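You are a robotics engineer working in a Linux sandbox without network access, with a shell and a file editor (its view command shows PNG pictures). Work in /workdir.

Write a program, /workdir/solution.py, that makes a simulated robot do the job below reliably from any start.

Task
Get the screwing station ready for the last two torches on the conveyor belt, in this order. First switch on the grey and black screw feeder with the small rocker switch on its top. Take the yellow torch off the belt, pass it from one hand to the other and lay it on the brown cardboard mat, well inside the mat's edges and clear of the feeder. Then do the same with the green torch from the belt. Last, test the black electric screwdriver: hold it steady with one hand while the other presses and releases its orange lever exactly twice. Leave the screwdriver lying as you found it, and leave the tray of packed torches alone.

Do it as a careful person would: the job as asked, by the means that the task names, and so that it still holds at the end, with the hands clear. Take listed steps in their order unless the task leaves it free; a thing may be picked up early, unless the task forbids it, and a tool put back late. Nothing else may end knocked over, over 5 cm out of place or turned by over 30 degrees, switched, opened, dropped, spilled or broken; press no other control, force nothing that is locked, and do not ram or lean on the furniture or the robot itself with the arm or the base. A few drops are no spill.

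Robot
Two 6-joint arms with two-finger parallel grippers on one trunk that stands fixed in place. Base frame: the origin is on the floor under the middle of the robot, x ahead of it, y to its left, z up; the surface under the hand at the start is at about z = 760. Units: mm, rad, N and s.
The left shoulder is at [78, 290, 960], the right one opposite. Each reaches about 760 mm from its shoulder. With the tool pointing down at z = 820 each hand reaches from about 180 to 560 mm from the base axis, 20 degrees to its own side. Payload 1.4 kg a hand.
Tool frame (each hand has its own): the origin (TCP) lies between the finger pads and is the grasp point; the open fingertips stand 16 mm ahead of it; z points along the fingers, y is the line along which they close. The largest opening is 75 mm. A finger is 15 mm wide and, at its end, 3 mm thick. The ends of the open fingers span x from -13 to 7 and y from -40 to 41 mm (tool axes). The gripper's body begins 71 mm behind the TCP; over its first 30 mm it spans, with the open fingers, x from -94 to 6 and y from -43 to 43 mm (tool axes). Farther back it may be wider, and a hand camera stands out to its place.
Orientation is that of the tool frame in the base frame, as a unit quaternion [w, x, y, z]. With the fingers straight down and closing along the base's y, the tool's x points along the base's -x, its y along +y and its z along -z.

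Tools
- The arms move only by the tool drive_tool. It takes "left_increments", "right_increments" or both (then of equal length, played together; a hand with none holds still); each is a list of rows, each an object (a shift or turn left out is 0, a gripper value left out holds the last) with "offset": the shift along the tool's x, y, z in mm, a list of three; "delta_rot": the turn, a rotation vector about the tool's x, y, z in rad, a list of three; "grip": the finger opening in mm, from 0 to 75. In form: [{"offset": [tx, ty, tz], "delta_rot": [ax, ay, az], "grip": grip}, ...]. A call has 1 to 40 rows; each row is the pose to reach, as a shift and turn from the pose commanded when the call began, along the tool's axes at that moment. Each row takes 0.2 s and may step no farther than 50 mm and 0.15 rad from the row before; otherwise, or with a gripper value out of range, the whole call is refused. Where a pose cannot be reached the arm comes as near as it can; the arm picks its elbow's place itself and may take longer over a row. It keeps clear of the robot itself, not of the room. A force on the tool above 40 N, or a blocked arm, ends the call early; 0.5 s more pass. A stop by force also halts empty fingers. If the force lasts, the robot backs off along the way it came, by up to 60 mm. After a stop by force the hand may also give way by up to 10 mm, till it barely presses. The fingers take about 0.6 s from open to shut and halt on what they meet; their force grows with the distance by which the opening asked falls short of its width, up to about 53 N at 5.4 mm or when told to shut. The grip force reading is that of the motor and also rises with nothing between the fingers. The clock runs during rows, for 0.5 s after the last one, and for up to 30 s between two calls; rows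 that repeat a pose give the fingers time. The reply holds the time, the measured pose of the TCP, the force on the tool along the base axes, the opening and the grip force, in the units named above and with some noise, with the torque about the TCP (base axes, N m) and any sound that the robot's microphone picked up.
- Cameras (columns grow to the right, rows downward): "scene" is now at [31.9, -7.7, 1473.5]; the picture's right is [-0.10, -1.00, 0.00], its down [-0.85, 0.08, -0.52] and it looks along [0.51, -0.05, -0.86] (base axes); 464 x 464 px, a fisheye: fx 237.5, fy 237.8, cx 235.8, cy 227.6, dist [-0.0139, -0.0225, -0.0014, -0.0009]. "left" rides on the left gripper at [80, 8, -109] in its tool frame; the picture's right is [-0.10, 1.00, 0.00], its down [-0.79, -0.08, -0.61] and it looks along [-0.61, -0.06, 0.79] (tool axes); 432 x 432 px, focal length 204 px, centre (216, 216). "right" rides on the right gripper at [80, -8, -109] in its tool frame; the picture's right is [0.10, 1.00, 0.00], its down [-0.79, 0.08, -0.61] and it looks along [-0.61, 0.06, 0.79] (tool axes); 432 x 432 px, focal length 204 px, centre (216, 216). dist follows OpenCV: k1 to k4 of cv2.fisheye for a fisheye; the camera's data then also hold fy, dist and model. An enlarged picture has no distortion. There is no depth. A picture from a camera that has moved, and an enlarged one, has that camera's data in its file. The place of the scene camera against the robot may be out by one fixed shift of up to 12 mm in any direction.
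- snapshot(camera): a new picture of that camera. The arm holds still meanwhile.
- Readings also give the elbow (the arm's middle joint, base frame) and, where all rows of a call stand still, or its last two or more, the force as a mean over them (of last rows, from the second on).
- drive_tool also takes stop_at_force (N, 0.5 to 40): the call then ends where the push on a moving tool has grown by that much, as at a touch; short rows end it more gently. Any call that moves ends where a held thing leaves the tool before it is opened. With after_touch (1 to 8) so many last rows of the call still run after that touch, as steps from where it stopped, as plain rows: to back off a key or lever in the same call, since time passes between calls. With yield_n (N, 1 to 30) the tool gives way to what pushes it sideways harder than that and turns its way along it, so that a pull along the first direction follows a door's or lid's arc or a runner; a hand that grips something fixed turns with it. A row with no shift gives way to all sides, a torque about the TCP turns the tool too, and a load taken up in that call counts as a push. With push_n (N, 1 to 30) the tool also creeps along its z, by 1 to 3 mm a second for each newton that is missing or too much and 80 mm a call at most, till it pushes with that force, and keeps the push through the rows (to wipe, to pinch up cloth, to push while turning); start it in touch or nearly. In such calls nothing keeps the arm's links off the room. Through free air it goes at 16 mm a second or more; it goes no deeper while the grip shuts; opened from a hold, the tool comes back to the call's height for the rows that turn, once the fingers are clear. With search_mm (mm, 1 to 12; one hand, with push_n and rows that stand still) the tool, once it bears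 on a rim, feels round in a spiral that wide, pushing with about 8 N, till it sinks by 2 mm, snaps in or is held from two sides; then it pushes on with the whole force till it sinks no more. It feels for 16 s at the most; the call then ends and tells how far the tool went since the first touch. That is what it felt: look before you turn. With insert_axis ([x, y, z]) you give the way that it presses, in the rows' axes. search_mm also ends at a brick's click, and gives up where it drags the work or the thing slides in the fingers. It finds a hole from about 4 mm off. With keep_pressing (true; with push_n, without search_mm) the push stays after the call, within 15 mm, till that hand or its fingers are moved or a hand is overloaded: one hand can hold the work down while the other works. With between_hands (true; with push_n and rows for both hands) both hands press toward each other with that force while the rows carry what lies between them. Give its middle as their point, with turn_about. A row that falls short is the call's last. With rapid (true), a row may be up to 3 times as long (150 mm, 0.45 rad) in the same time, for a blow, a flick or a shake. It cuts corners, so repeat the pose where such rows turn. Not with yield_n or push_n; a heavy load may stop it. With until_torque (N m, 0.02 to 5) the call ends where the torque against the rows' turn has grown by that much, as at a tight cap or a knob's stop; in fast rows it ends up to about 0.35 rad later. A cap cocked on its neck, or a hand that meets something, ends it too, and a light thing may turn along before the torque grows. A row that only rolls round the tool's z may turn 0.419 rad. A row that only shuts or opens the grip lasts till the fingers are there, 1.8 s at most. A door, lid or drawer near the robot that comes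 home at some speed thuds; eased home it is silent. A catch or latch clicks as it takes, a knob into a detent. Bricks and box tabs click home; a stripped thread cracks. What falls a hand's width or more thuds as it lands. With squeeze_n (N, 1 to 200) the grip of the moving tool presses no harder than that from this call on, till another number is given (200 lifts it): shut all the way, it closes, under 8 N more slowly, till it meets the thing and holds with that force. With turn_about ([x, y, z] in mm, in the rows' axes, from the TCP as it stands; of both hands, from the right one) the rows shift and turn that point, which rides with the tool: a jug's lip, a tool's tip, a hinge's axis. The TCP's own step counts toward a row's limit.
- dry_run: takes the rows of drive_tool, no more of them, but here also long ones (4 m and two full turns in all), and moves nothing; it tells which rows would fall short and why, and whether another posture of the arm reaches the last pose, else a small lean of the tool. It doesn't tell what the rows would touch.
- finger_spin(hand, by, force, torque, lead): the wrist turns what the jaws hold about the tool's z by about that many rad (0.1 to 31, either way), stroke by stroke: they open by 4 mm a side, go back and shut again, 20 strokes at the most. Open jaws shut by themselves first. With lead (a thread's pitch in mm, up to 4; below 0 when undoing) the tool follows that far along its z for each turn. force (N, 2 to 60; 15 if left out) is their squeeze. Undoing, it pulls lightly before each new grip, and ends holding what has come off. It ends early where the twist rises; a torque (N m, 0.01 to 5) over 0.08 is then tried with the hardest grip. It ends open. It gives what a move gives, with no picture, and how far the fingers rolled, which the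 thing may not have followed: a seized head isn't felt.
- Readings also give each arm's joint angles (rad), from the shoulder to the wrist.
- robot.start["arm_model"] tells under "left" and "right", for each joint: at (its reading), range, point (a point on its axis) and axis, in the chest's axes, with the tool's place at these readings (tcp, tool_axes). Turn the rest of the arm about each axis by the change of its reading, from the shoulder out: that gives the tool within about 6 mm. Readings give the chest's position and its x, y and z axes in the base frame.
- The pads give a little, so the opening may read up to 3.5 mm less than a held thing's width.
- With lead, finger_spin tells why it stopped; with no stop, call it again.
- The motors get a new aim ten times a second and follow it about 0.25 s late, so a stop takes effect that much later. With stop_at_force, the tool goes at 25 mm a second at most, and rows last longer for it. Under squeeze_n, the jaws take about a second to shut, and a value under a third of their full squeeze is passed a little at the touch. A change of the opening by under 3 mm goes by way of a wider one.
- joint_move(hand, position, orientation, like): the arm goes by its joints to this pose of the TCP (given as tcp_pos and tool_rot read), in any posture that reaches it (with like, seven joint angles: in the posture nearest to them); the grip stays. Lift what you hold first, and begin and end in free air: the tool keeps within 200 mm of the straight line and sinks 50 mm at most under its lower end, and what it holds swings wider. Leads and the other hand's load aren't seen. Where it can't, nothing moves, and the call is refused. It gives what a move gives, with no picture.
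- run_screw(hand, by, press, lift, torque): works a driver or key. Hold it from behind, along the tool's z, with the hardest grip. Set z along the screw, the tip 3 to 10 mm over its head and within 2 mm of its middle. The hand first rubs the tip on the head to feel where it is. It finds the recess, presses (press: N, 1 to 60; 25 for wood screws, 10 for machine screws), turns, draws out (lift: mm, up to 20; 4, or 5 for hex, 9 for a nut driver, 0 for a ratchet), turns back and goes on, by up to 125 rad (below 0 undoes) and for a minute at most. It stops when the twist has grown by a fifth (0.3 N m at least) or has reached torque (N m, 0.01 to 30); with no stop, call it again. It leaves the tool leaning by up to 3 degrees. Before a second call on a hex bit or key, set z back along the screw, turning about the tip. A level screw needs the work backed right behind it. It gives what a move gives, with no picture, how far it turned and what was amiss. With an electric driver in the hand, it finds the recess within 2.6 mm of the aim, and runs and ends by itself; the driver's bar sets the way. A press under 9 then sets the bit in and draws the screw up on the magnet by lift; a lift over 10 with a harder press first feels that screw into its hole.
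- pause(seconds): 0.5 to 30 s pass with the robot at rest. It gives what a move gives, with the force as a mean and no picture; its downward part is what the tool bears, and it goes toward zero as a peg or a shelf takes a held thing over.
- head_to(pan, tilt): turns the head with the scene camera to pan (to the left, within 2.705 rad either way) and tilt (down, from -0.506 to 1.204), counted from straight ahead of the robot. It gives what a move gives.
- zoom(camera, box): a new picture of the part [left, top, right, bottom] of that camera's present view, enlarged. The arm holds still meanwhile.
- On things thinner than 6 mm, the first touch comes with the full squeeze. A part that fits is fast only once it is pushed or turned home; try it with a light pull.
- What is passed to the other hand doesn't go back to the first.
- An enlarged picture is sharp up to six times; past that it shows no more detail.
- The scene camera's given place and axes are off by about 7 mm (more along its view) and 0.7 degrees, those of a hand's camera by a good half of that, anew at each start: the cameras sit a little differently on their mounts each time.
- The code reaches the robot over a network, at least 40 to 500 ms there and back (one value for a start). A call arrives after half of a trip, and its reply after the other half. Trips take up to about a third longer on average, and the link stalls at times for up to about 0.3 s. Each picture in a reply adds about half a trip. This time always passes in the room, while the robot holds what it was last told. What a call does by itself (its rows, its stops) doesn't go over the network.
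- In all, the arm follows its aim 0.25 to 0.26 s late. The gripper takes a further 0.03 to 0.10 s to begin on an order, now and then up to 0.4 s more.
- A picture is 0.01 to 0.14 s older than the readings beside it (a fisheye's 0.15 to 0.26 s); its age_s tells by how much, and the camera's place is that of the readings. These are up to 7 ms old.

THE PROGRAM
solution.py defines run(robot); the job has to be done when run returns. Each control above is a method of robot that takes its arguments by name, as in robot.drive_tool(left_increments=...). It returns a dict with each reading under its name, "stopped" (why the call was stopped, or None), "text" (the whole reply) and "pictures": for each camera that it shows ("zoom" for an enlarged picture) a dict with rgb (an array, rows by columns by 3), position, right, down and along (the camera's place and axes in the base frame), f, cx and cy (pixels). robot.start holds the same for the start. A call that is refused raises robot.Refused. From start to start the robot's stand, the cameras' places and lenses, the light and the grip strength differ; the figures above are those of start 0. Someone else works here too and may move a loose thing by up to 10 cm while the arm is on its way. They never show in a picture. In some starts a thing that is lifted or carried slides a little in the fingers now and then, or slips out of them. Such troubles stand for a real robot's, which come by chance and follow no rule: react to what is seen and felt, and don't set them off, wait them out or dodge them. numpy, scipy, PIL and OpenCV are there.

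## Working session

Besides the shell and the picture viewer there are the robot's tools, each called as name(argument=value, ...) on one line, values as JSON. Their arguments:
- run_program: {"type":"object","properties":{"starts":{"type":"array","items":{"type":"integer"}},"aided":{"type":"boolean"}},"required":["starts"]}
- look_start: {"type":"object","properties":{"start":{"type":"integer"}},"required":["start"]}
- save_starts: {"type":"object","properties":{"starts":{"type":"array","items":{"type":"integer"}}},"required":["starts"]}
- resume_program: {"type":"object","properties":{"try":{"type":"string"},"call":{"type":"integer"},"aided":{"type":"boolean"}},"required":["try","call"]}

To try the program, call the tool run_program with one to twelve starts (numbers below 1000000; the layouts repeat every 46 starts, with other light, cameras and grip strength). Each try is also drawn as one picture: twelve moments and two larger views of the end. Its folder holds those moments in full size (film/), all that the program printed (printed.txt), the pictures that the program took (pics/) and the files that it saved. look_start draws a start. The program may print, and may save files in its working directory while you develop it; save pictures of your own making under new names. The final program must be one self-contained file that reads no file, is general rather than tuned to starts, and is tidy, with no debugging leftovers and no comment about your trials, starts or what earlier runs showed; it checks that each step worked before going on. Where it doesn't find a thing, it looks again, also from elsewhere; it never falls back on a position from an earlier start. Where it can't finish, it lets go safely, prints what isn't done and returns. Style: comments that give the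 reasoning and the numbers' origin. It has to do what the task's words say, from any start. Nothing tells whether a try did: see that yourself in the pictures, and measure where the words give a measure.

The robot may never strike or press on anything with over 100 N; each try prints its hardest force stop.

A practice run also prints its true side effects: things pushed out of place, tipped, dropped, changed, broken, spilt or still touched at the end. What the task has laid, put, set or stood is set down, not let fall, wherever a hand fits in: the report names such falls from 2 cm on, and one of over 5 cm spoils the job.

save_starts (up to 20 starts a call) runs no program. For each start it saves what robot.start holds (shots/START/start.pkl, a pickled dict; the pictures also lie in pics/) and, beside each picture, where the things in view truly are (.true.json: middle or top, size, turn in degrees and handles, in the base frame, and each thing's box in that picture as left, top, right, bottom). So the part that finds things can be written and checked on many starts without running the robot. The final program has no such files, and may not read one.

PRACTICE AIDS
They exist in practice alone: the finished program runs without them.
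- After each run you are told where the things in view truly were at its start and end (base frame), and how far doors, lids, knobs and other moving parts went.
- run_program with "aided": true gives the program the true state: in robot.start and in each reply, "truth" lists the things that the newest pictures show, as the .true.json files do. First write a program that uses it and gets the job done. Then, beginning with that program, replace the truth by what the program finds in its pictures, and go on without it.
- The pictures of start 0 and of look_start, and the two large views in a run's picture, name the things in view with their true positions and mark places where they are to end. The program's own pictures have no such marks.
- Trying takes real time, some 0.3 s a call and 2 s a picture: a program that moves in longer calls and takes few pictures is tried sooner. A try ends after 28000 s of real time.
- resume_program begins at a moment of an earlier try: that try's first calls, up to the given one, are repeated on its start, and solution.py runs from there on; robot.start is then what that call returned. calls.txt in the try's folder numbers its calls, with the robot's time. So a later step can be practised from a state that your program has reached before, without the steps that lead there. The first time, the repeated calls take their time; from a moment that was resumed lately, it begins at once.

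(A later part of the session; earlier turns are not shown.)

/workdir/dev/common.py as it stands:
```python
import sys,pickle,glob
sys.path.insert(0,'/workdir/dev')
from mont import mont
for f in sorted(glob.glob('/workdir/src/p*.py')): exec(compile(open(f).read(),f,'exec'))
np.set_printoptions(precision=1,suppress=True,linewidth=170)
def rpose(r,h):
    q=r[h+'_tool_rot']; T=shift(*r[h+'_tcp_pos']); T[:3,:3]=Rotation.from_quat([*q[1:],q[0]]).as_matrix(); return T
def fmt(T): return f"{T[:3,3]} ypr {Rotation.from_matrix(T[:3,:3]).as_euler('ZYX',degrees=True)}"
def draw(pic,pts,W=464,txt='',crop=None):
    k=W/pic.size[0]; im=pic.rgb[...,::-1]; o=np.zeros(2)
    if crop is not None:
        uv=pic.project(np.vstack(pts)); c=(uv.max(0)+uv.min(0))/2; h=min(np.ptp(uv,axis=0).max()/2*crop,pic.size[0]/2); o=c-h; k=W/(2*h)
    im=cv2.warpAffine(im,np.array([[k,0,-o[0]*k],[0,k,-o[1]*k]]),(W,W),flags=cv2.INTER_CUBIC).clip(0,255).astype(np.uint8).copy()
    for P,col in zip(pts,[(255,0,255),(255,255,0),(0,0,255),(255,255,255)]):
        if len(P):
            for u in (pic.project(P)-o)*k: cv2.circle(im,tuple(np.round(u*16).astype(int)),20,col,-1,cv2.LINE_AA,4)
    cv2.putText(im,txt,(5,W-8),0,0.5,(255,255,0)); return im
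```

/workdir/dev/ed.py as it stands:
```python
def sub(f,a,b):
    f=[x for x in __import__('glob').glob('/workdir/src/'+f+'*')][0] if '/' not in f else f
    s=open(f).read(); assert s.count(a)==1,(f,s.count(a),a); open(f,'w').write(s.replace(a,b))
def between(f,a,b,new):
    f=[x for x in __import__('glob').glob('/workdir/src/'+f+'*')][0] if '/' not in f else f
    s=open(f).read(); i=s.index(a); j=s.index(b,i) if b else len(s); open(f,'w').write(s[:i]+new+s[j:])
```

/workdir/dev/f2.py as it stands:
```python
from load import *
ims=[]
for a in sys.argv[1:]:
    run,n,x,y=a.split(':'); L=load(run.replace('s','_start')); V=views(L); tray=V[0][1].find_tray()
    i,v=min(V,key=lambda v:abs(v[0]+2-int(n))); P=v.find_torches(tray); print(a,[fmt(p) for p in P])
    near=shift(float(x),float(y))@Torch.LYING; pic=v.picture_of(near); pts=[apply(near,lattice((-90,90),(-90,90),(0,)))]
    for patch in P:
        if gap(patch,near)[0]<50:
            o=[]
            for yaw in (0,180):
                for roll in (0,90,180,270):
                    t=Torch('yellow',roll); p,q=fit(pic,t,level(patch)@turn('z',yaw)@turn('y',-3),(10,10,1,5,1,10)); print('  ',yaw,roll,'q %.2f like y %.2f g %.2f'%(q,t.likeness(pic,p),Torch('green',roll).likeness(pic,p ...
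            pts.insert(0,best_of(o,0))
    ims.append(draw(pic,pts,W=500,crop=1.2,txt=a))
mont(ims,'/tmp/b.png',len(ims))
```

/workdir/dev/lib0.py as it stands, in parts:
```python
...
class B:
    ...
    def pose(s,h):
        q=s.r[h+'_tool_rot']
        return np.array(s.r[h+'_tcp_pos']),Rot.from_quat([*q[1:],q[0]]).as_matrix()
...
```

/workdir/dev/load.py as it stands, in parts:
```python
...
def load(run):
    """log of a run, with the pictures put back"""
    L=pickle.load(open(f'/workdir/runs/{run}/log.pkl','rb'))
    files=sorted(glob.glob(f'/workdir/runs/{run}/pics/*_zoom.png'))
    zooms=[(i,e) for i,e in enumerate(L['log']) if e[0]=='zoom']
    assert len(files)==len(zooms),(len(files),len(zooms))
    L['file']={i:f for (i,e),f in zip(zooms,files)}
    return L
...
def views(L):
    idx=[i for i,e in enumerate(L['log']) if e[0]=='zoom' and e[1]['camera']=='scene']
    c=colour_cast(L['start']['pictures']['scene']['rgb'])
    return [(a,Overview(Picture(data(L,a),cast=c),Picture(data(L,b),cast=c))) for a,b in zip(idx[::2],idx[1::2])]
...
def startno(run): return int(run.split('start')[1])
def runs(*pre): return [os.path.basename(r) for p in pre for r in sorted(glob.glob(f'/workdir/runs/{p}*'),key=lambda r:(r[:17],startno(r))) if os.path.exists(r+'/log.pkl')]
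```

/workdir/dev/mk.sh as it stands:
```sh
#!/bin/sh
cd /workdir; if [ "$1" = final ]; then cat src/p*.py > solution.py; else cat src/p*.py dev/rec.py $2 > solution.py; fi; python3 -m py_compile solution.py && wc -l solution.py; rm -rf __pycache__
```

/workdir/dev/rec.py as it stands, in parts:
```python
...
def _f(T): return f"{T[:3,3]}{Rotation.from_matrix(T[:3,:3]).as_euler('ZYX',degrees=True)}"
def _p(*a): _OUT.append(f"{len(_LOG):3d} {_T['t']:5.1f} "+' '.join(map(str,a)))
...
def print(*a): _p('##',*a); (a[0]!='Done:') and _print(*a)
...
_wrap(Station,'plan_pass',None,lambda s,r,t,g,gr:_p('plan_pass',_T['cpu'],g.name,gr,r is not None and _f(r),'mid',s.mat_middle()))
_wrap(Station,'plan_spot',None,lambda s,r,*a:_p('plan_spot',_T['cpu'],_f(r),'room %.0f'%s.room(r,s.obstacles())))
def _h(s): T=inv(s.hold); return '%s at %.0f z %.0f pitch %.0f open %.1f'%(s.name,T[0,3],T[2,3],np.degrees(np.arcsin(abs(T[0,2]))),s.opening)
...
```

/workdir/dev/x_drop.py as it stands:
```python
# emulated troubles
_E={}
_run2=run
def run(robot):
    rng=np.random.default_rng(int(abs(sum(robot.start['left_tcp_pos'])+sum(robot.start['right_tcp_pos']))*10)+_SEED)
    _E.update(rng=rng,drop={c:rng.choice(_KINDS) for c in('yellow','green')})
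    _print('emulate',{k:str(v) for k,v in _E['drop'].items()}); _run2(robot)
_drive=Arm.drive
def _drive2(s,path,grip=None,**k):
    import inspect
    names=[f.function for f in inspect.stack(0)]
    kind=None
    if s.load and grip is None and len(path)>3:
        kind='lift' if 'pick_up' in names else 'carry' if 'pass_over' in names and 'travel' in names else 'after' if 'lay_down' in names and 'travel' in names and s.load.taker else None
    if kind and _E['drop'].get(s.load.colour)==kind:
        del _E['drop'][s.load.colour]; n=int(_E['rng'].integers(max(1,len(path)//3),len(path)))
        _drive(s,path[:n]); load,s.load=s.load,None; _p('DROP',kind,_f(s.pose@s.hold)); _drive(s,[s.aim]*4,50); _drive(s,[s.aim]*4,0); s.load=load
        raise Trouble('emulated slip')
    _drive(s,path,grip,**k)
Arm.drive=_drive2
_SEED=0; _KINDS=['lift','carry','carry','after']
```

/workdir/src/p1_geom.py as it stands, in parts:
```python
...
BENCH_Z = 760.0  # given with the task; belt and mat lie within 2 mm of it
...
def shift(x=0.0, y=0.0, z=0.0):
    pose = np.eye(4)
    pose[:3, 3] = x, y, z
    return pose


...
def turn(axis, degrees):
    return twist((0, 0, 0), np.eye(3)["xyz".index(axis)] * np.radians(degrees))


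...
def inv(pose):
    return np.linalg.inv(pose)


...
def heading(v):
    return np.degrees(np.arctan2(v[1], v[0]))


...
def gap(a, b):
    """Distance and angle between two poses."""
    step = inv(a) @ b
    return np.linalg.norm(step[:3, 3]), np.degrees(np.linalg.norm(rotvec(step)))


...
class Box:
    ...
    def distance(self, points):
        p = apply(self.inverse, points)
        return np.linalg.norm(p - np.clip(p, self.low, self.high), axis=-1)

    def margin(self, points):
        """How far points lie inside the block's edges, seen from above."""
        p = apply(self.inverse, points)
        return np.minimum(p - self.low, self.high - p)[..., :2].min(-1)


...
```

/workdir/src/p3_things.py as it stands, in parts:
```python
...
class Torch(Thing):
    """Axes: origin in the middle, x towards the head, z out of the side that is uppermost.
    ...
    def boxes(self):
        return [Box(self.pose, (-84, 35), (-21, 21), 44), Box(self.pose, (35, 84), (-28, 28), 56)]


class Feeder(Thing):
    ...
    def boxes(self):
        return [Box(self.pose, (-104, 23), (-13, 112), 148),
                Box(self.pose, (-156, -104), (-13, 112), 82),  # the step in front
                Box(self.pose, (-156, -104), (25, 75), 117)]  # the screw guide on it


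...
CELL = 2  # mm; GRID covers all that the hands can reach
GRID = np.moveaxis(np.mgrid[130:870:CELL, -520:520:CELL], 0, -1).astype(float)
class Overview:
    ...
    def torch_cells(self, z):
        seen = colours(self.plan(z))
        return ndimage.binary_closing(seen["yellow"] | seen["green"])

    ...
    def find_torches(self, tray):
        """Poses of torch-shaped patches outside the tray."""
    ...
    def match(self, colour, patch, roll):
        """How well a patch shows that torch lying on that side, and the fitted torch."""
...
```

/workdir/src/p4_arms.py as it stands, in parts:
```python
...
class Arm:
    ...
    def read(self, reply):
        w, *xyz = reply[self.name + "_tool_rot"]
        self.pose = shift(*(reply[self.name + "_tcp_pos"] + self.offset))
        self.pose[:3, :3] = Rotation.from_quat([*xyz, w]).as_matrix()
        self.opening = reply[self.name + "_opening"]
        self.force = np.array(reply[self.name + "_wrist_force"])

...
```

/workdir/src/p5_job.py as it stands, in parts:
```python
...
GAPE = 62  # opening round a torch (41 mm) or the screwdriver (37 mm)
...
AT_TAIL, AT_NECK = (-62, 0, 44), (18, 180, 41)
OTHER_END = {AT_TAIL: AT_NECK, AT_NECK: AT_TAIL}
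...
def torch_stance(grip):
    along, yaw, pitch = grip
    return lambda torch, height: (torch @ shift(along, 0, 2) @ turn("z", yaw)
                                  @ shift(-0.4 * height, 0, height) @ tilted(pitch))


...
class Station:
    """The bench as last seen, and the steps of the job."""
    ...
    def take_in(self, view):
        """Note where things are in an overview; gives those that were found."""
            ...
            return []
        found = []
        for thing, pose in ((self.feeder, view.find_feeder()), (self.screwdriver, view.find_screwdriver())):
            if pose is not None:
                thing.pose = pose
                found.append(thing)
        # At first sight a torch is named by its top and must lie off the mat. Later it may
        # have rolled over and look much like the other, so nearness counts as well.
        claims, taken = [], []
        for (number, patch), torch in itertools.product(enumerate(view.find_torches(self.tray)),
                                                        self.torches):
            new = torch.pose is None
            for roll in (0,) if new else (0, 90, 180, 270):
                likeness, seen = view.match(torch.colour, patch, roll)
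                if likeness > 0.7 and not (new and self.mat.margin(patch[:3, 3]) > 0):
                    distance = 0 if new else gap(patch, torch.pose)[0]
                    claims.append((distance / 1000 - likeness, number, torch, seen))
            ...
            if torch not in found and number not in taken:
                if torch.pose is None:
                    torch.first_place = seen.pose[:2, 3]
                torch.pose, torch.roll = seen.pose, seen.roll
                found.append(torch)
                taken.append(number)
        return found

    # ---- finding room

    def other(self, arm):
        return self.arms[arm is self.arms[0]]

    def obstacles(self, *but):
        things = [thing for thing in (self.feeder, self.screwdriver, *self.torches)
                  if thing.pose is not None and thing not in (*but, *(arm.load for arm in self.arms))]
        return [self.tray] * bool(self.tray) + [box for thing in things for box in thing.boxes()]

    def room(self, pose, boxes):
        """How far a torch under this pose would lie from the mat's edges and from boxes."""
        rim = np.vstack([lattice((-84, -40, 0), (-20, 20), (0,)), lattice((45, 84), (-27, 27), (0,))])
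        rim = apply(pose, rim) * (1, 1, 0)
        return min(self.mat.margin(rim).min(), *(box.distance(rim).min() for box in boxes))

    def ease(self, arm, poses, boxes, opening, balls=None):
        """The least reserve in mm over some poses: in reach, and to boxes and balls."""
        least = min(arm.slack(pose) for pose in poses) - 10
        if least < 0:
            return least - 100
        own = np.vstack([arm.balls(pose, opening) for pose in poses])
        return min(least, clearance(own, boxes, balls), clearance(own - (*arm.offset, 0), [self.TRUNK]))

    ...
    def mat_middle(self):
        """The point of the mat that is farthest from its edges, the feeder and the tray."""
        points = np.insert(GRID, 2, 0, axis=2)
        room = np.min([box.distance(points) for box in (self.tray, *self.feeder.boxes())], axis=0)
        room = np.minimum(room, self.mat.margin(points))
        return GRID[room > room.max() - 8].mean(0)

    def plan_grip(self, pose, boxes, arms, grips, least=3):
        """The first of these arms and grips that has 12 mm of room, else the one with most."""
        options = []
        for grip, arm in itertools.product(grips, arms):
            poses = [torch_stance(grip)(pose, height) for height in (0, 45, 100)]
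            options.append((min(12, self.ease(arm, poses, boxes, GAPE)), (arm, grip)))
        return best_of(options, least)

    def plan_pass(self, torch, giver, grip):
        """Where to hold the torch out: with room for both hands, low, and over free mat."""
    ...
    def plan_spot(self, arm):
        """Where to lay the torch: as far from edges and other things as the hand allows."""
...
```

```bash
cd /workdir && python3 - <<'E'
import sys; sys.path.insert(0,'dev')
from ed import *
between('p3','    def find_torches','    def match','''    def find_torches(self, tray):
        """Poses of torch-shaped patches outside the tray, the clearest first."""
        def shape(offsets, yaw, wider):
            x, y = np.moveaxis(offsets @ turn("z", yaw)[:2, :2], 2, 0)
            inside = (abs(x) < 86 + wider) & (abs(y) < np.interp(x, (30, 55), (21, 28)) + wider)
            return inside, inside & ((x > 32) | (abs(y) > 12))  # without panel and plug

        points = np.insert(GRID, 2, BENCH_Z + 30, axis=2)
        sight = self.left.eye - points
        free = tray.distance(points + 65 * sight / sight[..., 2:]) > 4
        cells = (self.torch_cells(BENCH_Z + 30) & free).astype(np.float32)
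        offsets = np.moveaxis(np.mgrid[-104:105:CELL, -104:105:CELL], 0, -1)
        yaws, stencils, poses = range(0, 360, 10), [], []
        for yaw in yaws:
            inside, coloured = shape(offsets, yaw, 0)
            rim = shape(offsets, yaw, 10)[0] & ~inside
            stencils.append(coloured / coloured.sum() - 0.5 * rim / rim.sum())
        while True:
            scores = np.array([cv2.filter2D(cells, -1, stencil, borderType=cv2.BORDER_CONSTANT)
                               for stencil in stencils])
            if scores.max() < 0.42:  # a torch scores about 0.7
                return poses
            which, *cell = np.unravel_index(scores.argmax(), scores.shape)
            place = GRID[tuple(cell)]
            poses.append(shift(*place) @ turn("z", yaws[which]) @ Torch.LYING)
            cells[shape(GRID - place, yaws[which], 3)[0]] = 0

''')
E
python3 dev/f2.py 021s2:61:477:47 021s0:164:540:197 | grep 021 | cut -c1-200; N=12 python3 dev/m7.py 013_start[6-9] 014_start13 017_start3 021 | cut -d' ' -f1,12-
```

```text
021s2:61:477:47 ['[600. 166. 783.] ypr [ 0. -3.  0.]', '[478.  48. 783.] ypr [-80.  -3.  -0.]']
021s0:164:540:197 ['[428. 136. 783.] ypr [-150.   -3.    0.]', '[552. 196. 783.] ypr [-30.  -3.  -0.]']
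013_start6 feeder 0.99/0.54 sd 0.92 torch 0.89/0.71 n 222222222222
013_start7 feeder 0.99/0.27 sd 1.00 torch 0.95/0.73 n 2222222
013_start8 feeder 0.99/0.92 sd 0.93 torch 0.95/0.74 n 222222
013_start9 feeder 0.99/0.29 sd 0.96 torch 0.89/0.75 n 222222
014_start13 feeder 0.99/0.24 sd 0.93 torch 1.00/0.70 n 3333333333
017_start30 feeder 0.99/0.22 sd 1.00 torch 0.95/0.84 n 2222222
017_start31 feeder 0.99/0.50 sd 0.96 torch 1.00/0.78 n 2222222
017_start32 feeder 0.99/0.24 sd 1.00 torch 0.89/0.67 n 2222222
017_start33 feeder 0.99/0.22 sd 0.97 torch 0.89/0.72 n 2222222
017_start34 feeder 0.99/0.82 sd 0.92 torch 0.94/0.69 n 222222222222
017_start35 feeder 0.99/0.35 sd 0.96 torch 0.95/0.70 n 2222222
021_start0 feeder 0.99/0.23 sd 0.94 torch 0.89/0.72 n 222222222222
021_start1 feeder 0.99/0.49 sd 0.96 torch 1.00/0.68 n 22222222222
021_start2 feeder 0.99/0.45 sd 1.00 torch 0.26/0.87 n 22222222222
021_start3 feeder 0.99/0.23 sd 0.96 torch 0.95/0.72 n 222222222222
021_start34 feeder 0.99/0.82 sd 0.94 torch 0.95/0.67 n 222222222222
```

```bash
cd /workdir && cat > dev/t2.py <<'E'
from load import *
import time
from multiprocessing import Pool
class R: Refused=KeyError
def one(run):
    out=[run]
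    L=load(run); R.start=L['start']; st=Station(R); st.take_in(views(L)[0][1]); M=st.mat_middle(); Z=shift(*-M)
    for t in st.torches:
        B=st.obstacles(t); a,g=st.plan_grip(t.pose,B,st.arms,[AT_TAIL,AT_NECK])
        m=st.plan_pass(t,a,g); o=st.other(a); g2=OTHER_END[g]
        s=[' ',t.name[0],a.name[0],'ease %.0f'%st.ease(a,[torch_stance(g)(t.pose,h) for h in(0,45,100)],B,GAPE),'pass',fmt(Z@m),'ease %.0f %.0f room %.0f'%(st.ease(a,[torch_stance(g)(m,h) for h in(0,90)],B,GAPE),st.ease(o,[torch_stance(g2)(m,h) for h in (0,90)],B,GAPE),st.room(m,B))]
        t0=time.time(); o.load=t; o.hold=inv(torch_stance(g2)(np.eye(4),0)); t.taker=o; p=st.plan_spot(o); s+=['  spot',(Z@p)[:2,3],'%.0f'%heading(p[:3,0]),'edge %.0f room %.0f ease %.0f %.1fs'%(st.room(p,st.feeder.boxes()),st.room(p,B),st.ease(o,[p@inv(o.hold)],B,GAPE),time.time()-t0)]; o.load=None; t.pose=p
        out.append(' '.join(map(str,s)))
    return '\n'.join(out)
if __name__=='__main__':
    with Pool(2) as p: print('\n'.join(p.map(one,sys.argv[1:] or ['017_start30','017_start31','017_start32','017_start33','017_start34'])))
E
python3 dev/t2.py
```

```text
017_start30
  y l ease 42 pass [-38.3 -19.6 874.3] ypr [-102.6   14.    12.4] ease 38 45 room 51   spot [ 11.6 -43.5] -165 edge 67 room 59 ease 49 2.2s
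  g l ease 14 pass [-58.8 -97.6 875.8] ypr [-107.1    1.6    6. ] ease 44 47 room 0   spot [-11.6  43.5] -165 edge 67 room 35 ease 12 0.7s
017_start31
  y l ease 49 pass [-14.9 -44.7 865.6] ypr [-117.7   11.9    8.4] ease 38 43 room 33   spot [ 15. -30.] 180 edge 64 room 64 ease 12 2.4s
  g l ease 26 pass [-58.2 -84.7 873.3] ypr [-111.7    6.8    0.6] ease 45 43 room 0   spot [15. 60.] 180 edge 64 room 35 ease 12 0.7s
017_start32
  y l ease 48 pass [-23.8 -32.5 871.1] ypr [-112.7   14.2    8.7] ease 38 43 room 42   spot [  0. -45.] 180 edge 82 room 70 ease 58 2.3s
  g l ease 22 pass [-51.8 -89.  876.2] ypr [-110.6    0.3    0.5] ease 39 49 room 0   spot [15. 60.] 180 edge 67 room 50 ease 26 0.8s
017_start33
  y l ease 44 pass [-48.8  -4.2 872.1] ypr [-98.6  15.    7.6] ease 38 40 room 59   spot [  7.8 -29. ] -165 edge 72 room 70 ease 62 2.2s
  g l ease 15 pass [-42.5  20.6 892.3] ypr [-83.1   9.2   1.3] ease 38 38 room 0   spot [-15.5  58. ] -165 edge 64 room 35 ease 12 0.7s
017_start34
  y l ease 48 pass [-10.  -40.9 869.1] ypr [-113.2   13.1   12.3] ease 38 43 room 35   spot [  0. -45.] 180 edge 86 room 71 ease 41 2.4s
  g l ease 10 pass [-44.5 -81.9 876. ] ypr [-110.6    0.     4. ] ease 38 46 room 0   spot [15. 45.] 180 edge 71 room 35 ease 13 0.8s
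```

```bash
cd /workdir && cat > dev/t4.py <<'E'
from load import *
from multiprocessing import Pool
class R: Refused=KeyError
def one(run):
    L=load(run); R.start=L['start']; st=Station(R); v=views(L)[0][1]; st.take_in(v); t=st.torches[1]
    e=[st.ease(a,[torch_stance(AT_TAIL)(t.pose,h) for h in(0,45,100)],B,GAPE) for a in st.arms for B in([st.tray],st.feeder.boxes(),[])]
    P=v.find_torches(st.tray)
    return f"{run} {startno(run)%5} {np.round(e)} {[fmt(p) for p in P[2:]]} {[(c,r,round(v.match(c,p,r)[0],2)) for p in P[2:] for c in('yellow','green') for r in (0,90,180,270)]} {st.tray.high[:2]*2} {fmt(inv(st.tray.inverse))}"
if __name__=='__main__':
    with Pool(2) as p: print('\n'.join(p.map(one,runs('014_start13','017'))))
E
python3 dev/t4.py
```

```text
014_start13 3 [  15.   77.   77. -270. -270. -270.] ['[682. 226. 783.] ypr [180.  -3.   0.]'] [('yellow', 0, np.float64(0.36)), ('yellow', 90, np.float64(0.5)), ('yellow', 180, np.float64(0.74)), ('yellow', 270, 0), ('green', 0, np.float64(1.0)), ('green', 90, np.float64(0.3)), ('green', 180, np.float64(0.05)), ('green', 270, 0)] [257.8 218.2] [428.2 403.7   0. ] ypr [0.8 0.  0. ]
017_start26 1 [  23.  117.  117. -142. -142. -142.] [] [] [230.2 237.6] [292.7 391.4   0. ] ypr [3.8 0.  0. ]
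017_start27 2 [  21.  153.  153. -146. -146. -146.] [] [] [231.1 296.3] [345.1 365.9   0. ] ypr [5.5 0.  0. ]
017_start28 3 [  20.  125.  125. -214. -214. -214.] [] [] [232. 248.] [392. 396.   0.] ypr [90.  0.  0.]
017_start29 4 [  13.  148.  148. -198. -198. -198.] [] [] [232.1 235.9] [338.7 395.5   0. ] ypr [5.5 0.  0. ]
017_start30 0 [  14.  139.  139. -221. -221. -221.] [] [] [227.  191.5] [340.  416.6   0. ] ypr [0.8 0.  0. ]
017_start31 1 [  26.  121.  121. -145. -145. -145.] [] [] [232.4 238.8] [292.8 390.2   0. ] ypr [4.5 0.  0. ]
017_start32 2 [  22.  153.  153. -155. -155. -155.] [] [] [230.2 284.1] [353.5 372.3   0. ] ypr [5.4 0.  0. ]
017_start33 3 [  15.  129.  129. -221. -221. -221.] [] [] [232.5 244.8] [395.2 395.6   0. ] ypr [4.8 0.  0. ]
017_start34 4 [  10.  148.  148. -200. -200. -200.] [] [] [233.8 237.9] [342.4 394.6   0. ] ypr [4.4 0.  0. ]
017_start35 0 [  24.  159.  159. -146. -146. -146.] [] [] [228.5 288.5] [339.2 369.2   0. ] ypr [6.1 0.  0. ]
```

```bash
cd /workdir && python3 - <<'E'
import sys; sys.path.insert(0,'dev')
from ed import *
between('p5','        claims, taken = [], []','    # ---- finding room','''        claims = []
        for patch, torch in itertools.product(view.find_torches(self.tray), self.torches):
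            new = torch.pose is None
            for roll in (0,) if new else (0, 90, 180, 270):
                likeness, seen = view.match(torch.colour, patch, roll)
                if likeness > 0.7 and not (new and self.mat.margin(patch[:3, 3]) > 0):
                    distance = 0 if new else gap(patch, torch.pose)[0]
                    claims.append((distance / 1000 - likeness, torch, seen))
        for _, torch, seen in sorted(claims, key=lambda claim: claim[0]):
            if torch not in found and all(gap(seen.pose, thing.pose)[0] > 25 for thing in found):
                if torch.pose is None:
                    torch.first_place = seen.pose[:2, 3]
                torch.pose, torch.roll = seen.pose, seen.roll
                found.append(torch)
        return found

''')
s=open('dev/x_drop.py').read().replace("n=int(_E['rng'].integers(max(1,len(path)//3),len(path)))","n=len(path) if kind=='lift' else int(_E['rng'].integers(max(1,len(path)//3),len(path)))"); open('dev/x_drop.py','w').write(s)
s=open('dev/rec.py').read().replace("_p('plan_spot',_T['cpu'],_f(r),'room %.0f'%s.room(r,s.obstacles())))","_p('plan_spot',_T['cpu'],r is not None and (_f(r),'room %.0f'%s.room(r,s.obstacles()))))\n_wrap(Station,'plan_return',None,lambda s,r,*a:_p('plan_return',_T['cpu'],r is not None and _f(r)))"); open('dev/rec.py','w').write(s)
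E
cat > dev/g.sh <<'E'
#!/bin/sh
for r in "$@"; do echo "== $r"; grep -E "DROP|MOVE|Trouble|survey|plan_|hold|out of reach|Error" /workdir/runs/$(echo $r | sed s/s/_start/)/dbg.txt | sed -E 's/feeder \[[^]]*\] \S+ r\S+ //; s/screwd \[[^]]*\] \S+ r\S+ //; s/ F \[.*//; s/ mid .*//; s/Trouble \([^)]*\)//' | awk '$3=="survey"&&p=="survey"{next} $3=="hold"&&p=="hold"{next} {print; p=$3}' | cut -c1-150 | tail -n +2; done
E
sh dev/mk.sh dev dev/x_drop.py
```

```text
1395 solution.py
```

run_program(starts=[34,1,2,3])

```text
start 34: the program ran to its end; ended at 443 s after 290 calls; force stops 0; side effects: none; picture: runs/022_start34/film.png
truly, at the start (base frame, mm): unscrewed torch middle [603.0, 100.0, 782.0], turned -90.0 degrees; taped cardboard mat top [385.0, 120.0, 762.0], turned -90.0 degrees; unscrewed torch middle [604.0, 220.0, 782.0], turned -90.0 degrees; electric screwdriver middle [326.0, -193.0, 782.0], turned -165.0 degrees; screwdriver lever middle [314.0, -196.0, 799.0], turned to -0.0 degrees (shut 0.0, open 4.0); spare bit middle [327.0, -425.0, 766.0], turned 173.0 degrees; bit box middle [340.0, -425.0, 771.0], turned -94.0 degrees; spare bit middle [340.0, -425.0, 766.0], turned 176.0 degrees; spare bit middle [353.0, -425.0, 766.0], turned 179.0 degrees; screwdriver cord middle [267.0, -551.0, 766.0]; torch plug slider middle [300.0, 303.0, 861.0], slid to 0.0 (shut 0.0, open 16.0); screwdriver bit middle [293.0, -65.0, 781.0], turned to -0.0 degrees (shut 0.0, open 360.0); count slip middle [370.0, -530.0, 761.0], its own corners [[323.0, -486.0, 760.0], [313.0, -559.0, 760.0], [417.0, -574.0, 760.0], [427.0, -501.0, 760.0]], 100% lying open; torch switch middle [386.0, 304.0, 873.0], slid to -0.0 (shut 0.0, open 5.0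); feeder plug middle [509.0, -420.0, 845.0], turned -90.0 degrees; screwed torch middle [363.0, 308.0, 853.0], turned 92.0 degrees
truly, at the end (base frame, mm): feeder power switch middle [521.0, -157.0, 904.0], turned to 12.0 degrees (shut -12.0, open 12.0); unscrewed torch middle [384.0, 71.0, 785.0], turned 89.0 degrees; taped cardboard mat top [385.0, 120.0, 762.0], turned -90.0 degrees; unscrewed torch middle [391.0, 167.0, 785.0], turned 90.0 degrees; electric screwdriver middle [327.0, -193.0, 781.0], turned -165.0 degrees; screwdriver lever middle [314.0, -197.0, 799.0], turned to -0.0 degrees (shut 0.0, open 4.0); torch switch middle [386.0, 304.0, 873.0], slid to -0.0 (shut 0.0, open 5.0); feeder plug middle [509.0, -420.0, 845.0], turned -90.0 degrees; screwed torch middle [363.0, 308.0, 853.0], turned 92.0 degrees; screwed torch middle [363.0, 404.0, 834.0], turned 86.0 degrees; torch plug slider middle [300.0, 303.0, 861.0], slid to 0.0 (shut 0.0, open 16.0); screwed torch middle [329.0, 352.0, 824.0], turned -63.0 degrees; screwed torch middle [326.0, 444.0, 826.0], turned -61.0 degrees; screw box middle [419.0, -293.0, 790.0], turned -88.0 degrees; feeder cord middle [495.0, -321.0, 771.0]; screwed torch middle [327.0, 381.0, 788.0], turned -88.0 degrees
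truly, parts that move: screwdriver lever turns from 0 (shut) to 4 (open) degrees: -0 at the start, -0 to 3.6 on the way, -0 at the end; torch plug slider slides from 0 (shut) to 16 (open) mm: 0 at the start, 0 to 0 on the way, 0 at the end; screwdriver bit turns from 0 (shut) to 360 (open) degrees: -0 at the start, -0 to 35279.9 on the way, 35279.9 at the end; torch switch slides from 0 (shut) to 5 (open) mm: -0 at the start, -0 to -0 on the way, -0 at the end; feeder power switch turns from -12 (shut) to 12 (open) degrees: -12 at the start, -12 to 12 on the way, 12 at the end; direction switch slides from 0 (shut) to 6 (open) mm: 0 at the start, 0 to 0 on the way, 0 at the end
emulate {'yellow': 'carry', 'green': 'lift'}
Trouble (pass and lay the yellow torch): emulated slip
Trouble (pass and lay the green torch): emulated slip

start 1: the program ran to its end; ended at 435 s after 288 calls; force stops 0; side effects: none; picture: runs/022_start1/film.png
truly, at the start (base frame, mm): feeder power switch middle [471.0, -157.0, 904.0], turned to -12.0 degrees (shut -12.0, open 12.0); unscrewed torch middle [553.0, 100.0, 782.0], turned -90.0 degrees; taped cardboard mat top [335.0, 120.0, 762.0], turned -90.0 degrees; unscrewed torch middle [554.0, 220.0, 782.0], turned -90.0 degrees; electric screwdriver middle [276.0, -193.0, 782.0], turned -165.0 degrees; screwdriver lever middle [264.0, -196.0, 799.0], turned to -0.0 degrees (shut 0.0, open 4.0); torch switch middle [343.0, 307.0, 872.0], slid to -0.0 (shut 0.0, open 5.0); direction switch middle [285.0, -263.0, 795.0], slid to 0.0 (shut 0.0, open 6.0); torch plug slider middle [258.0, 307.0, 860.0], slid to 0.0 (shut 0.0, open 16.0); screwed torch middle [321.0, 311.0, 853.0], turned 92.0 degrees;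 screw box middle [369.0, -293.0, 790.0], turned -88.0 degrees; feeder plug middle [459.0, -420.0, 845.0], turned -90.0 degrees; bit box middle [290.0, -425.0, 771.0], turned -94.0 degrees; spare bit middle [304.0, -425.0, 766.0], turned 179.0 degrees; spare bit middle [290.0, -425.0, 766.0], turned 176.0 degrees; spare bit middle [277.0, -425.0, 766.0], turned 173.0 degrees
truly, at the end (base frame, mm): feeder power switch middle [471.0, -157.0, 904.0], turned to 12.0 degrees (shut -12.0, open 12.0); unscrewed torch middle [366.0, 63.0, 785.0], turned 90.0 degrees; taped cardboard mat top [335.0, 120.0, 762.0], turned -90.0 degrees; unscrewed torch middle [359.0, 193.0, 785.0], turned 104.0 degrees; electric screwdriver middle [276.0, -194.0, 781.0], turned -165.0 degrees; screwdriver lever middle [264.0, -197.0, 799.0], turned to -0.0 degrees (shut 0.0, open 4.0); feeder plug middle [459.0, -420.0, 845.0], turned -90.0 degrees; torch switch middle [343.0, 307.0, 872.0], slid to -0.0 (shut 0.0, open 5.0); screwed torch middle [321.0, 311.0, 853.0], turned 92.0 degrees; screwed torch middle [312.0, 406.0, 834.0], turned 83.0 degrees; feeder cord middle [445.0, -321.0, 771.0]; screw box middle [370.0, -293.0, 790.0], turned -88.0 degrees; torch plug slider middle [258.0, 307.0, 860.0], slid to 0.0 (shut 0.0, open 16.0); screwed torch middle [276.0, 446.0, 825.0], turned -61.0 degrees; screwed torch middle [280.0, 353.0, 824.0], turned -62.0 degrees; screwed torch middle [265.0, 547.0, 874.0], turned 118.0 degrees
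truly, parts that move: feeder power switch turns from -12 (shut) to 12 (open) degrees: -12 at the start, -12 to 12 on the way, 12 at the end; screwdriver lever turns from 0 (shut) to 4 (open) degrees: -0 at the start, -0 to 3.6 on the way, -0 at the end; torch switch slides from 0 (shut) to 5 (open) mm: -0 at the start, -0 to -0 on the way, -0 at the end; direction switch slides from 0 (shut) to 6 (open) mm: 0 at the start, 0 to 0 on the way, 0 at the end; torch plug slider slides from 0 (shut) to 16 (open) mm: 0 at the start, 0 to 0 on the way, 0 at the end; screwdriver bit turns from 0 (shut) to 360 (open) degrees: -0 at the start, -0 to 45627.1 on the way, 45627.1 at the end
emulate {'yellow': 'lift', 'green': 'carry'}
Trouble (switch on the feeder): the feeder's switch is not quite where it was seen
Trouble (pass and lay the yellow torch): emulated slip
Trouble (pass and lay the green torch): emulated slip

start 2: the program ran to its end; ended at 471 s after 315 calls; force stops 0; side effects: none; picture: runs/022_start2/film.png
truly, at the start (base frame, mm): feeder power switch middle [521.0, -207.0, 904.0], turned to -12.0 degrees (shut -12.0, open 12.0); unscrewed torch middle [603.0, 50.0, 782.0], turned -90.0 degrees; taped cardboard mat top [385.0, 70.0, 762.0], turned -90.0 degrees; unscrewed torch middle [604.0, 170.0, 782.0], turned -90.0 degrees; electric screwdriver middle [326.0, -243.0, 782.0], turned -165.0 degrees; screwdriver lever middle [314.0, -246.0, 799.0], turned to -0.0 degrees (shut 0.0, open 4.0); torch plug slider middle [300.0, 253.0, 861.0], slid to 0.0 (shut 0.0, open 16.0); torch switch middle [386.0, 254.0, 873.0], slid to -0.0 (shut 0.0, open 5.0); screwed torch middle [363.0, 258.0, 853.0], turned 92.0 degrees; spare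 bit middle [327.0, -475.0, 766.0], turned 173.0 degrees; bit box middle [340.0, -475.0, 771.0], turned -94.0 degrees; spare bit middle [340.0, -475.0, 766.0], turned 176.0 degrees; spare bit middle [353.0, -475.0, 766.0], turned 179.0 degrees; screwdriver cord middle [267.0, -601.0, 766.0]; screwed torch middle [329.0, 302.0, 824.0], turned -63.0 degrees; count slip middle [370.0, -580.0, 761.0], its own corners [[323.0, -536.0, 760.0], [313.0, -609.0, 760.0], [417.0, -624.0, 760.0], [427.0, -551.0, 760.0]], 100% lying open
truly, at the end (base frame, mm): feeder power switch middle [521.0, -207.0, 904.0], turned to 12.0 degrees (shut -12.0, open 12.0); unscrewed torch middle [388.0, 14.0, 785.0], turned -89.0 degrees; taped cardboard mat top [385.0, 70.0, 762.0], turned -90.0 degrees; unscrewed torch middle [390.0, 114.0, 785.0], turned 91.0 degrees; electric screwdriver middle [326.0, -243.0, 781.0], turned -165.0 degrees; screwdriver lever middle [313.0, -246.0, 799.0], turned to -0.0 degrees (shut 0.0, open 4.0); torch switch middle [386.0, 254.0, 873.0], slid to -0.0 (shut 0.0, open 5.0); feeder plug middle [509.0, -470.0, 845.0], turned -90.0 degrees; screwed torch middle [363.0, 354.0, 834.0], turned 86.0 degrees; screwed torch middle [363.0, 258.0, 853.0], turned 92.0 degrees; screwed torch middle [326.0, 394.0, 826.0], turned -61.0 degrees; screwed torch middle [316.0, 496.0, 874.0], turned 118.0 degrees; screw box middle [420.0, -343.0, 790.0], turned -87.0 degrees; screwed torch middle [329.0, 302.0, 824.0], turned -63.0 degrees; torch plug slider middle [300.0, 253.0, 861.0], slid to 0.0 (shut 0.0, open 16.0); screwed torch middle [310.0, 446.0, 835.0], turned 105.0 degrees
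truly, parts that move: feeder power switch turns from -12 (shut) to 12 (open) degrees: -12 at the start, -12 to 12 on the way, 12 at the end; screwdriver lever turns from 0 (shut) to 4 (open) degrees: -0 at the start, -0 to 3.6 on the way, -0 at the end; torch plug slider slides from 0 (shut) to 16 (open) mm: 0 at the start, 0 to 0 on the way, 0 at the end; torch switch slides from 0 (shut) to 5 (open) mm: -0 at the start, -0 to -0 on the way, -0 at the end; direction switch slides from 0 (shut) to 6 (open) mm: 0 at the start, 0 to 0 on the way, 0 at the end; screwdriver bit turns from 0 (shut) to 360 (open) degrees: -0 at the start, -0 to 42683.6 on the way, 42683.6 at the end
emulate {'yellow': 'carry', 'green': 'lift'}
Trouble (pass and lay the yellow torch): emulated slip
Trouble (pass and lay the green torch): emulated slip

start 3: the program ran to its end; ended at 391 s after 273 calls; force stops 0; side effects: belt torch was dropped, not set down; unscrewed torch was let fall 7 cm into its place; picture: runs/022_start3/film.png
truly, at the start (base frame, mm): feeder power switch middle [571.0, -157.0, 904.0], turned to -12.0 degrees (shut -12.0, open 12.0); unscrewed torch middle [653.0, 100.0, 782.0], turned -90.0 degrees; taped cardboard mat top [435.0, 120.0, 762.0], turned -90.0 degrees; unscrewed torch middle [654.0, 220.0, 782.0], turned -90.0 degrees; electric screwdriver middle [376.0, -193.0, 782.0], turned -165.0 degrees; screwdriver lever middle [364.0, -196.0, 799.0], turned to -0.0 degrees (shut 0.0, open 4.0); screwdriver bit middle [343.0, -65.0, 781.0], turned to -0.0 degrees (shut 0.0, open 360.0); torch plug slider middle [350.0, 303.0, 861.0], slid to 0.0 (shut 0.0, open 16.0); screw feeder middle [508.0, -108.0, 832.0], turned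 -94.0 degrees; screwed torch middle [413.0, 308.0, 853.0], turned 92.0 degrees; torch switch middle [436.0, 304.0, 873.0], slid to -0.0 (shut 0.0, open 5.0); screw box middle [469.0, -293.0, 790.0], turned -88.0 degrees; screwed torch middle [379.0, 352.0, 824.0], turned -63.0 degrees; screwed torch middle [425.0, 327.0, 791.0], turned -88.0 degrees; screwed torch middle [377.0, 381.0, 788.0], turned -88.0 degrees; screwed torch middle [413.0, 404.0, 834.0], turned 86.0 degrees
truly, at the end (base frame, mm): feeder power switch middle [571.0, -157.0, 904.0], turned to 12.0 degrees (shut -12.0, open 12.0); unscrewed torch middle [431.0, 81.0, 786.0], turned 3.0 degrees; taped cardboard mat top [435.0, 120.0, 762.0], turned -90.0 degrees; unscrewed torch middle [402.0, 173.0, 785.0], turned 104.0 degrees; electric screwdriver middle [377.0, -192.0, 782.0], turned -166.0 degrees; screwdriver lever middle [364.0, -196.0, 799.0], turned to -0.0 degrees (shut 0.0, open 4.0); torch switch middle [436.0, 304.0, 873.0], slid to -0.0 (shut 0.0, open 5.0); screwed torch middle [413.0, 308.0, 853.0], turned 92.0 degrees; torch plug slider middle [350.0, 303.0, 861.0], slid to 0.0 (shut 0.0, open 16.0); screwed torch middle [413.0, 404.0, 834.0], turned 86.0 degrees; screwed torch middle [379.0, 352.0, 824.0], turned -63.0 degrees; screwed torch middle [376.0, 444.0, 826.0], turned -61.0 degrees; screwed torch middle [425.0, 327.0, 791.0], turned -88.0 degrees; screwed torch middle [377.0, 381.0, 788.0], turned -88.0 degrees; feeder plug middle [559.0, -420.0, 845.0], turned -90.0 degrees; screwed torch middle [360.0, 496.0, 835.0], turned 105.0 degrees
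truly, parts that move: feeder power switch turns from -12 (shut) to 12 (open) degrees: -12 at the start, -12 to 12 on the way, 12 at the end; screwdriver lever turns from 0 (shut) to 4 (open) degrees: -0 at the start, -0 to 3.6 on the way, -0 at the end; screwdriver bit turns from 0 (shut) to 360 (open) degrees: -0 at the start, -0 to 41899.3 on the way, 41899.3 at the end; torch plug slider slides from 0 (shut) to 16 (open) mm: 0 at the start, 0 to 0.5 on the way, 0 at the end; torch switch slides from 0 (shut) to 5 (open) mm: -0 at the start, -0 to 0.1 on the way, -0 at the end; direction switch slides from 0 (shut) to 6 (open) mm: 0 at the start, 0 to 0 on the way, 0 at the end
emulate {'yellow': 'carry', 'green': 'after'}
Trouble (pass and lay the yellow torch): emulated slip
Trouble (pass and lay the green torch): emulated slip
```

```bash
cd /workdir && sh dev/g.sh 022s3; grep -v settle runs/022_start3/dbg.txt | awk '/DROP after/{f=1} f' | head -32 | cut -c1-200
```

```text
== 022s3
 36  39.5 plan_pass 3.1 left (-62, 0, 44) [411.  123.9 872.9][-106.1   14.6   10.9]
 52  62.4 hold left at -61 z -1 pitch 44 open 40.2
 53  65.6 DROP carry [625.6 100.5 930.5][-23.1  -0.7   4.5]
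 55  69.3 ## : emulated slip
 60  75.5 survey 2.1 yellow [636.2 139.5] -24 r-87 green  [674.9 227.6] -0 r1
 70  89.9 hold left at 4 z 6 pitch 35 open 37.0
 70  89.9 plan_return 0.1 False
 70  89.9 plan_spot 2.2 ('[446.5  78.4 783. ][ 0. -3.  0.]', 'room 77')
 72  95.7 hold left at 5 z 5 pitch 36 open 37.0
 88 115.8 survey 2.1 yellow [458.8  73.7] 0 r-89 green  [675.  225.4] 2 r-4
 88 115.8 plan_pass 3.5 right (-62, 0, 44) [397.3  85.4 831.8][65.5 -0.4 -3.7]
 98 134.7 hold right at -61 z 1 pitch 44 open 34.2
120 165.2 plan_spot 2.2 ('[446.5  93.5 783. ][180.  -3.   0.]', 'room 84')
122 175.0 hold left at 19 z 4 pitch 42 open 36.8
138 196.6 survey 1.8 yellow [442.9  84.7] 180 r-88 green  [674.8 227.5] -0 r1
141 199.6 plan_pass 3.2 left (-62, 0, 44) [388.6  31.3 875.9][-103.5    0.3    0.6]
154 219.9 hold left at -60 z 2 pitch 44 open 40.5
174 252.0 plan_spot 0.7 ('[431.5 183.5 783. ][180.  -3.   0.]', 'room 43')
175 256.5 DROP after [424.2 155.8 859.4][-166.3   -3.9    0.5]
177 260.3 ## : emulated slip
182 268.4 survey 2.3 yellow [442.7  84.8] 180 r-88 green  [411.7 153.1] -170 r4
192 285.6 hold right at 4 z 0 pitch 35 open 41.8
192 285.6 plan_spot 0.7 ('[416.5 177.6 783. ][-165.   -3.    0.]', 'room 23')
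194 287.6 hold right at 3 z -0 pitch 35 open 41.8
210 310.3 survey 2.4 green  [412.  175.9] -167 r5 yellow [442.9  84.1] 180 r-88
175 256.5 DROP after [424.2 155.8 859.4][-166.3   -3.9    0.5]
176 258.5 TEXT ['heard: thud']
177 260.3 ## Trouble (pass and lay the green torch): emulated slip
182 268.4 survey 2.3 feeder [ 583.  -158.5] -3 r0 screwd [ 389.6 -188.4] 106 r-43 yellow [442.7  84.8] 180 r-88 green  [411.7 153.1] -170 r4
184 275.8   fit 33 r green  q 0.95 like 1.00 [399.4 141.9 784.6][-167.9   -7.9    0.3] d [-3.8  0.1  1.5][ 2.6 -4.7 -4. ]
184 275.8 offset right [12.2 11.1  0. ]
186 278.5   fit 34 r green  q 0.96 like 1.00 [403.9 142.2 784.6][-167.9   -7.5    0.2] d [-4.4  0.7  0.5][-0.1  0.3 -0.1]
188 280.7   fit 35 r green  q 0.98 like 1.00 [406.4 143.6 784.4][-167.9   -7.3   -0.9] d [-2.8 -0.8  0.2][ 0.   0.3 -1.1]
190 283.4 grip right (0,) 41.8 [403.9 142.4 784.9] F [-4.1 -4.2  1.4]
192 285.6   fit 36 r green  q 0.95 like 1.00 [403.3 137.9 821.3][-168.    -8.9    1. ] d [-0.   0.1 -0.1][ 0.1 -0.3 -0.4]
192 285.6 hold right at 4 z 0 pitch 35 open 41.8
192 285.6 plan_spot 0.7 ('[416.5 177.6 783. ][-165.   -3.    0.]', 'room 23')
194 287.6   fit 37 r green  q 0.95 like 1.00 [401.5 164.5 834.1][-165.1   -4.    -0.7] d [ 0.8 -0.1  0.4][ 0.1 -0.  -0.7]
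194 287.6 hold right at 3 z -0 pitch 35 open 41.8
203 299.5 lower 807.4/1 802.7/-1 799.7/1 794.2/1 789.6/0 789.0/2 788.5/3 786.4/3 torch [417.9 178.6 786.4][-164.6   -3.3   -0.2]
206 303.1 grip right (62,) 61.8 [403.1 166.6 786.9] F [-0.2  0.9  1.2]
210 310.3 survey 2.4 feeder [ 583.  -158.5] -3 r0 screwd [ 389.6 -188.3] 106 r-43 green  [412.  175.9] -167 r5 yellow [442.9  84.1] 180 r-88
210 310.3 offset right [6.3 8.4 0. ]
210 310.3 ## Done: pass and lay the green torch
210 310.3 ## Done: see that both torches lie well
213 313.9 survey 2.6 feeder [ 583.  -158.8] -3 r0 screwd [ 389.6 -188.4] 106 r-42 yellow [442.9  84.1] 180 r-88 green  [412.  175.9] -167 r5
215 321.0   fit 38 l screwd q 0.97  [ 375.7 -203.5  804.8][105.1   2.5 -41.3] d [ -5.9 -19.3  13.4][1.3 2.2 1.2]
215 321.0 offset left [13.9 15.1  0. ]
217 323.5   fit 39 l screwd q 0.84  [ 374.5 -203.   802.8][105.1   2.2 -41.2] d [ 0.9  2.1 -0.8][-0.3 -0.2  0.2]
219 325.6   fit 40 l screwd q 0.77  [ 372.5 -203.1  800.1][104.7   2.1 -38.6] d [ 0.5  3.2 -0.7][-0.3  0.2  2.6]
224 329.8   fit 41 l screwd q 0.79  [ 370.5 -204.5  799.3][104.    2.2 -35.7] d [-0.9  2.3  0.7][-0.5  0.5  2.9]
226 332.5 grip left (0,) 36.2 [ 353.9 -136.1  796.2] F [ 1.4 -1.1 -0.2]
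229 337.4   fit 42 r screwd q 1.00  [ 376.6 -187.4  782.2][105.6  -1.3 -37.7] d [10.8  2.6  2.9][-1.  -1.   4.8]
229 337.4 offset right [12.9 -1.   0. ]
232 340.4   fit 43 r screwd q 1.00  [ 378.  -188.3  779.8][105.7  -1.7 -36.9] d [-1.3  0.6 -2.6][-0.1 -0.4  0.9]
234 341.8   fit 44 r screwd q 1.00  [ 377.7 -186.6  779.4][106.2  -2.1 -36.4] d [ 1.7  0.2 -0.4][ 0.2 -0.6  0.5]
239 345.9   fit 45 r screwd q 1.00  [ 377.4 -186.8  779.6][106.5  -2.4 -36.4] d [-0.1  0.1  0.4][ 0.  -0.5  0. ]
```

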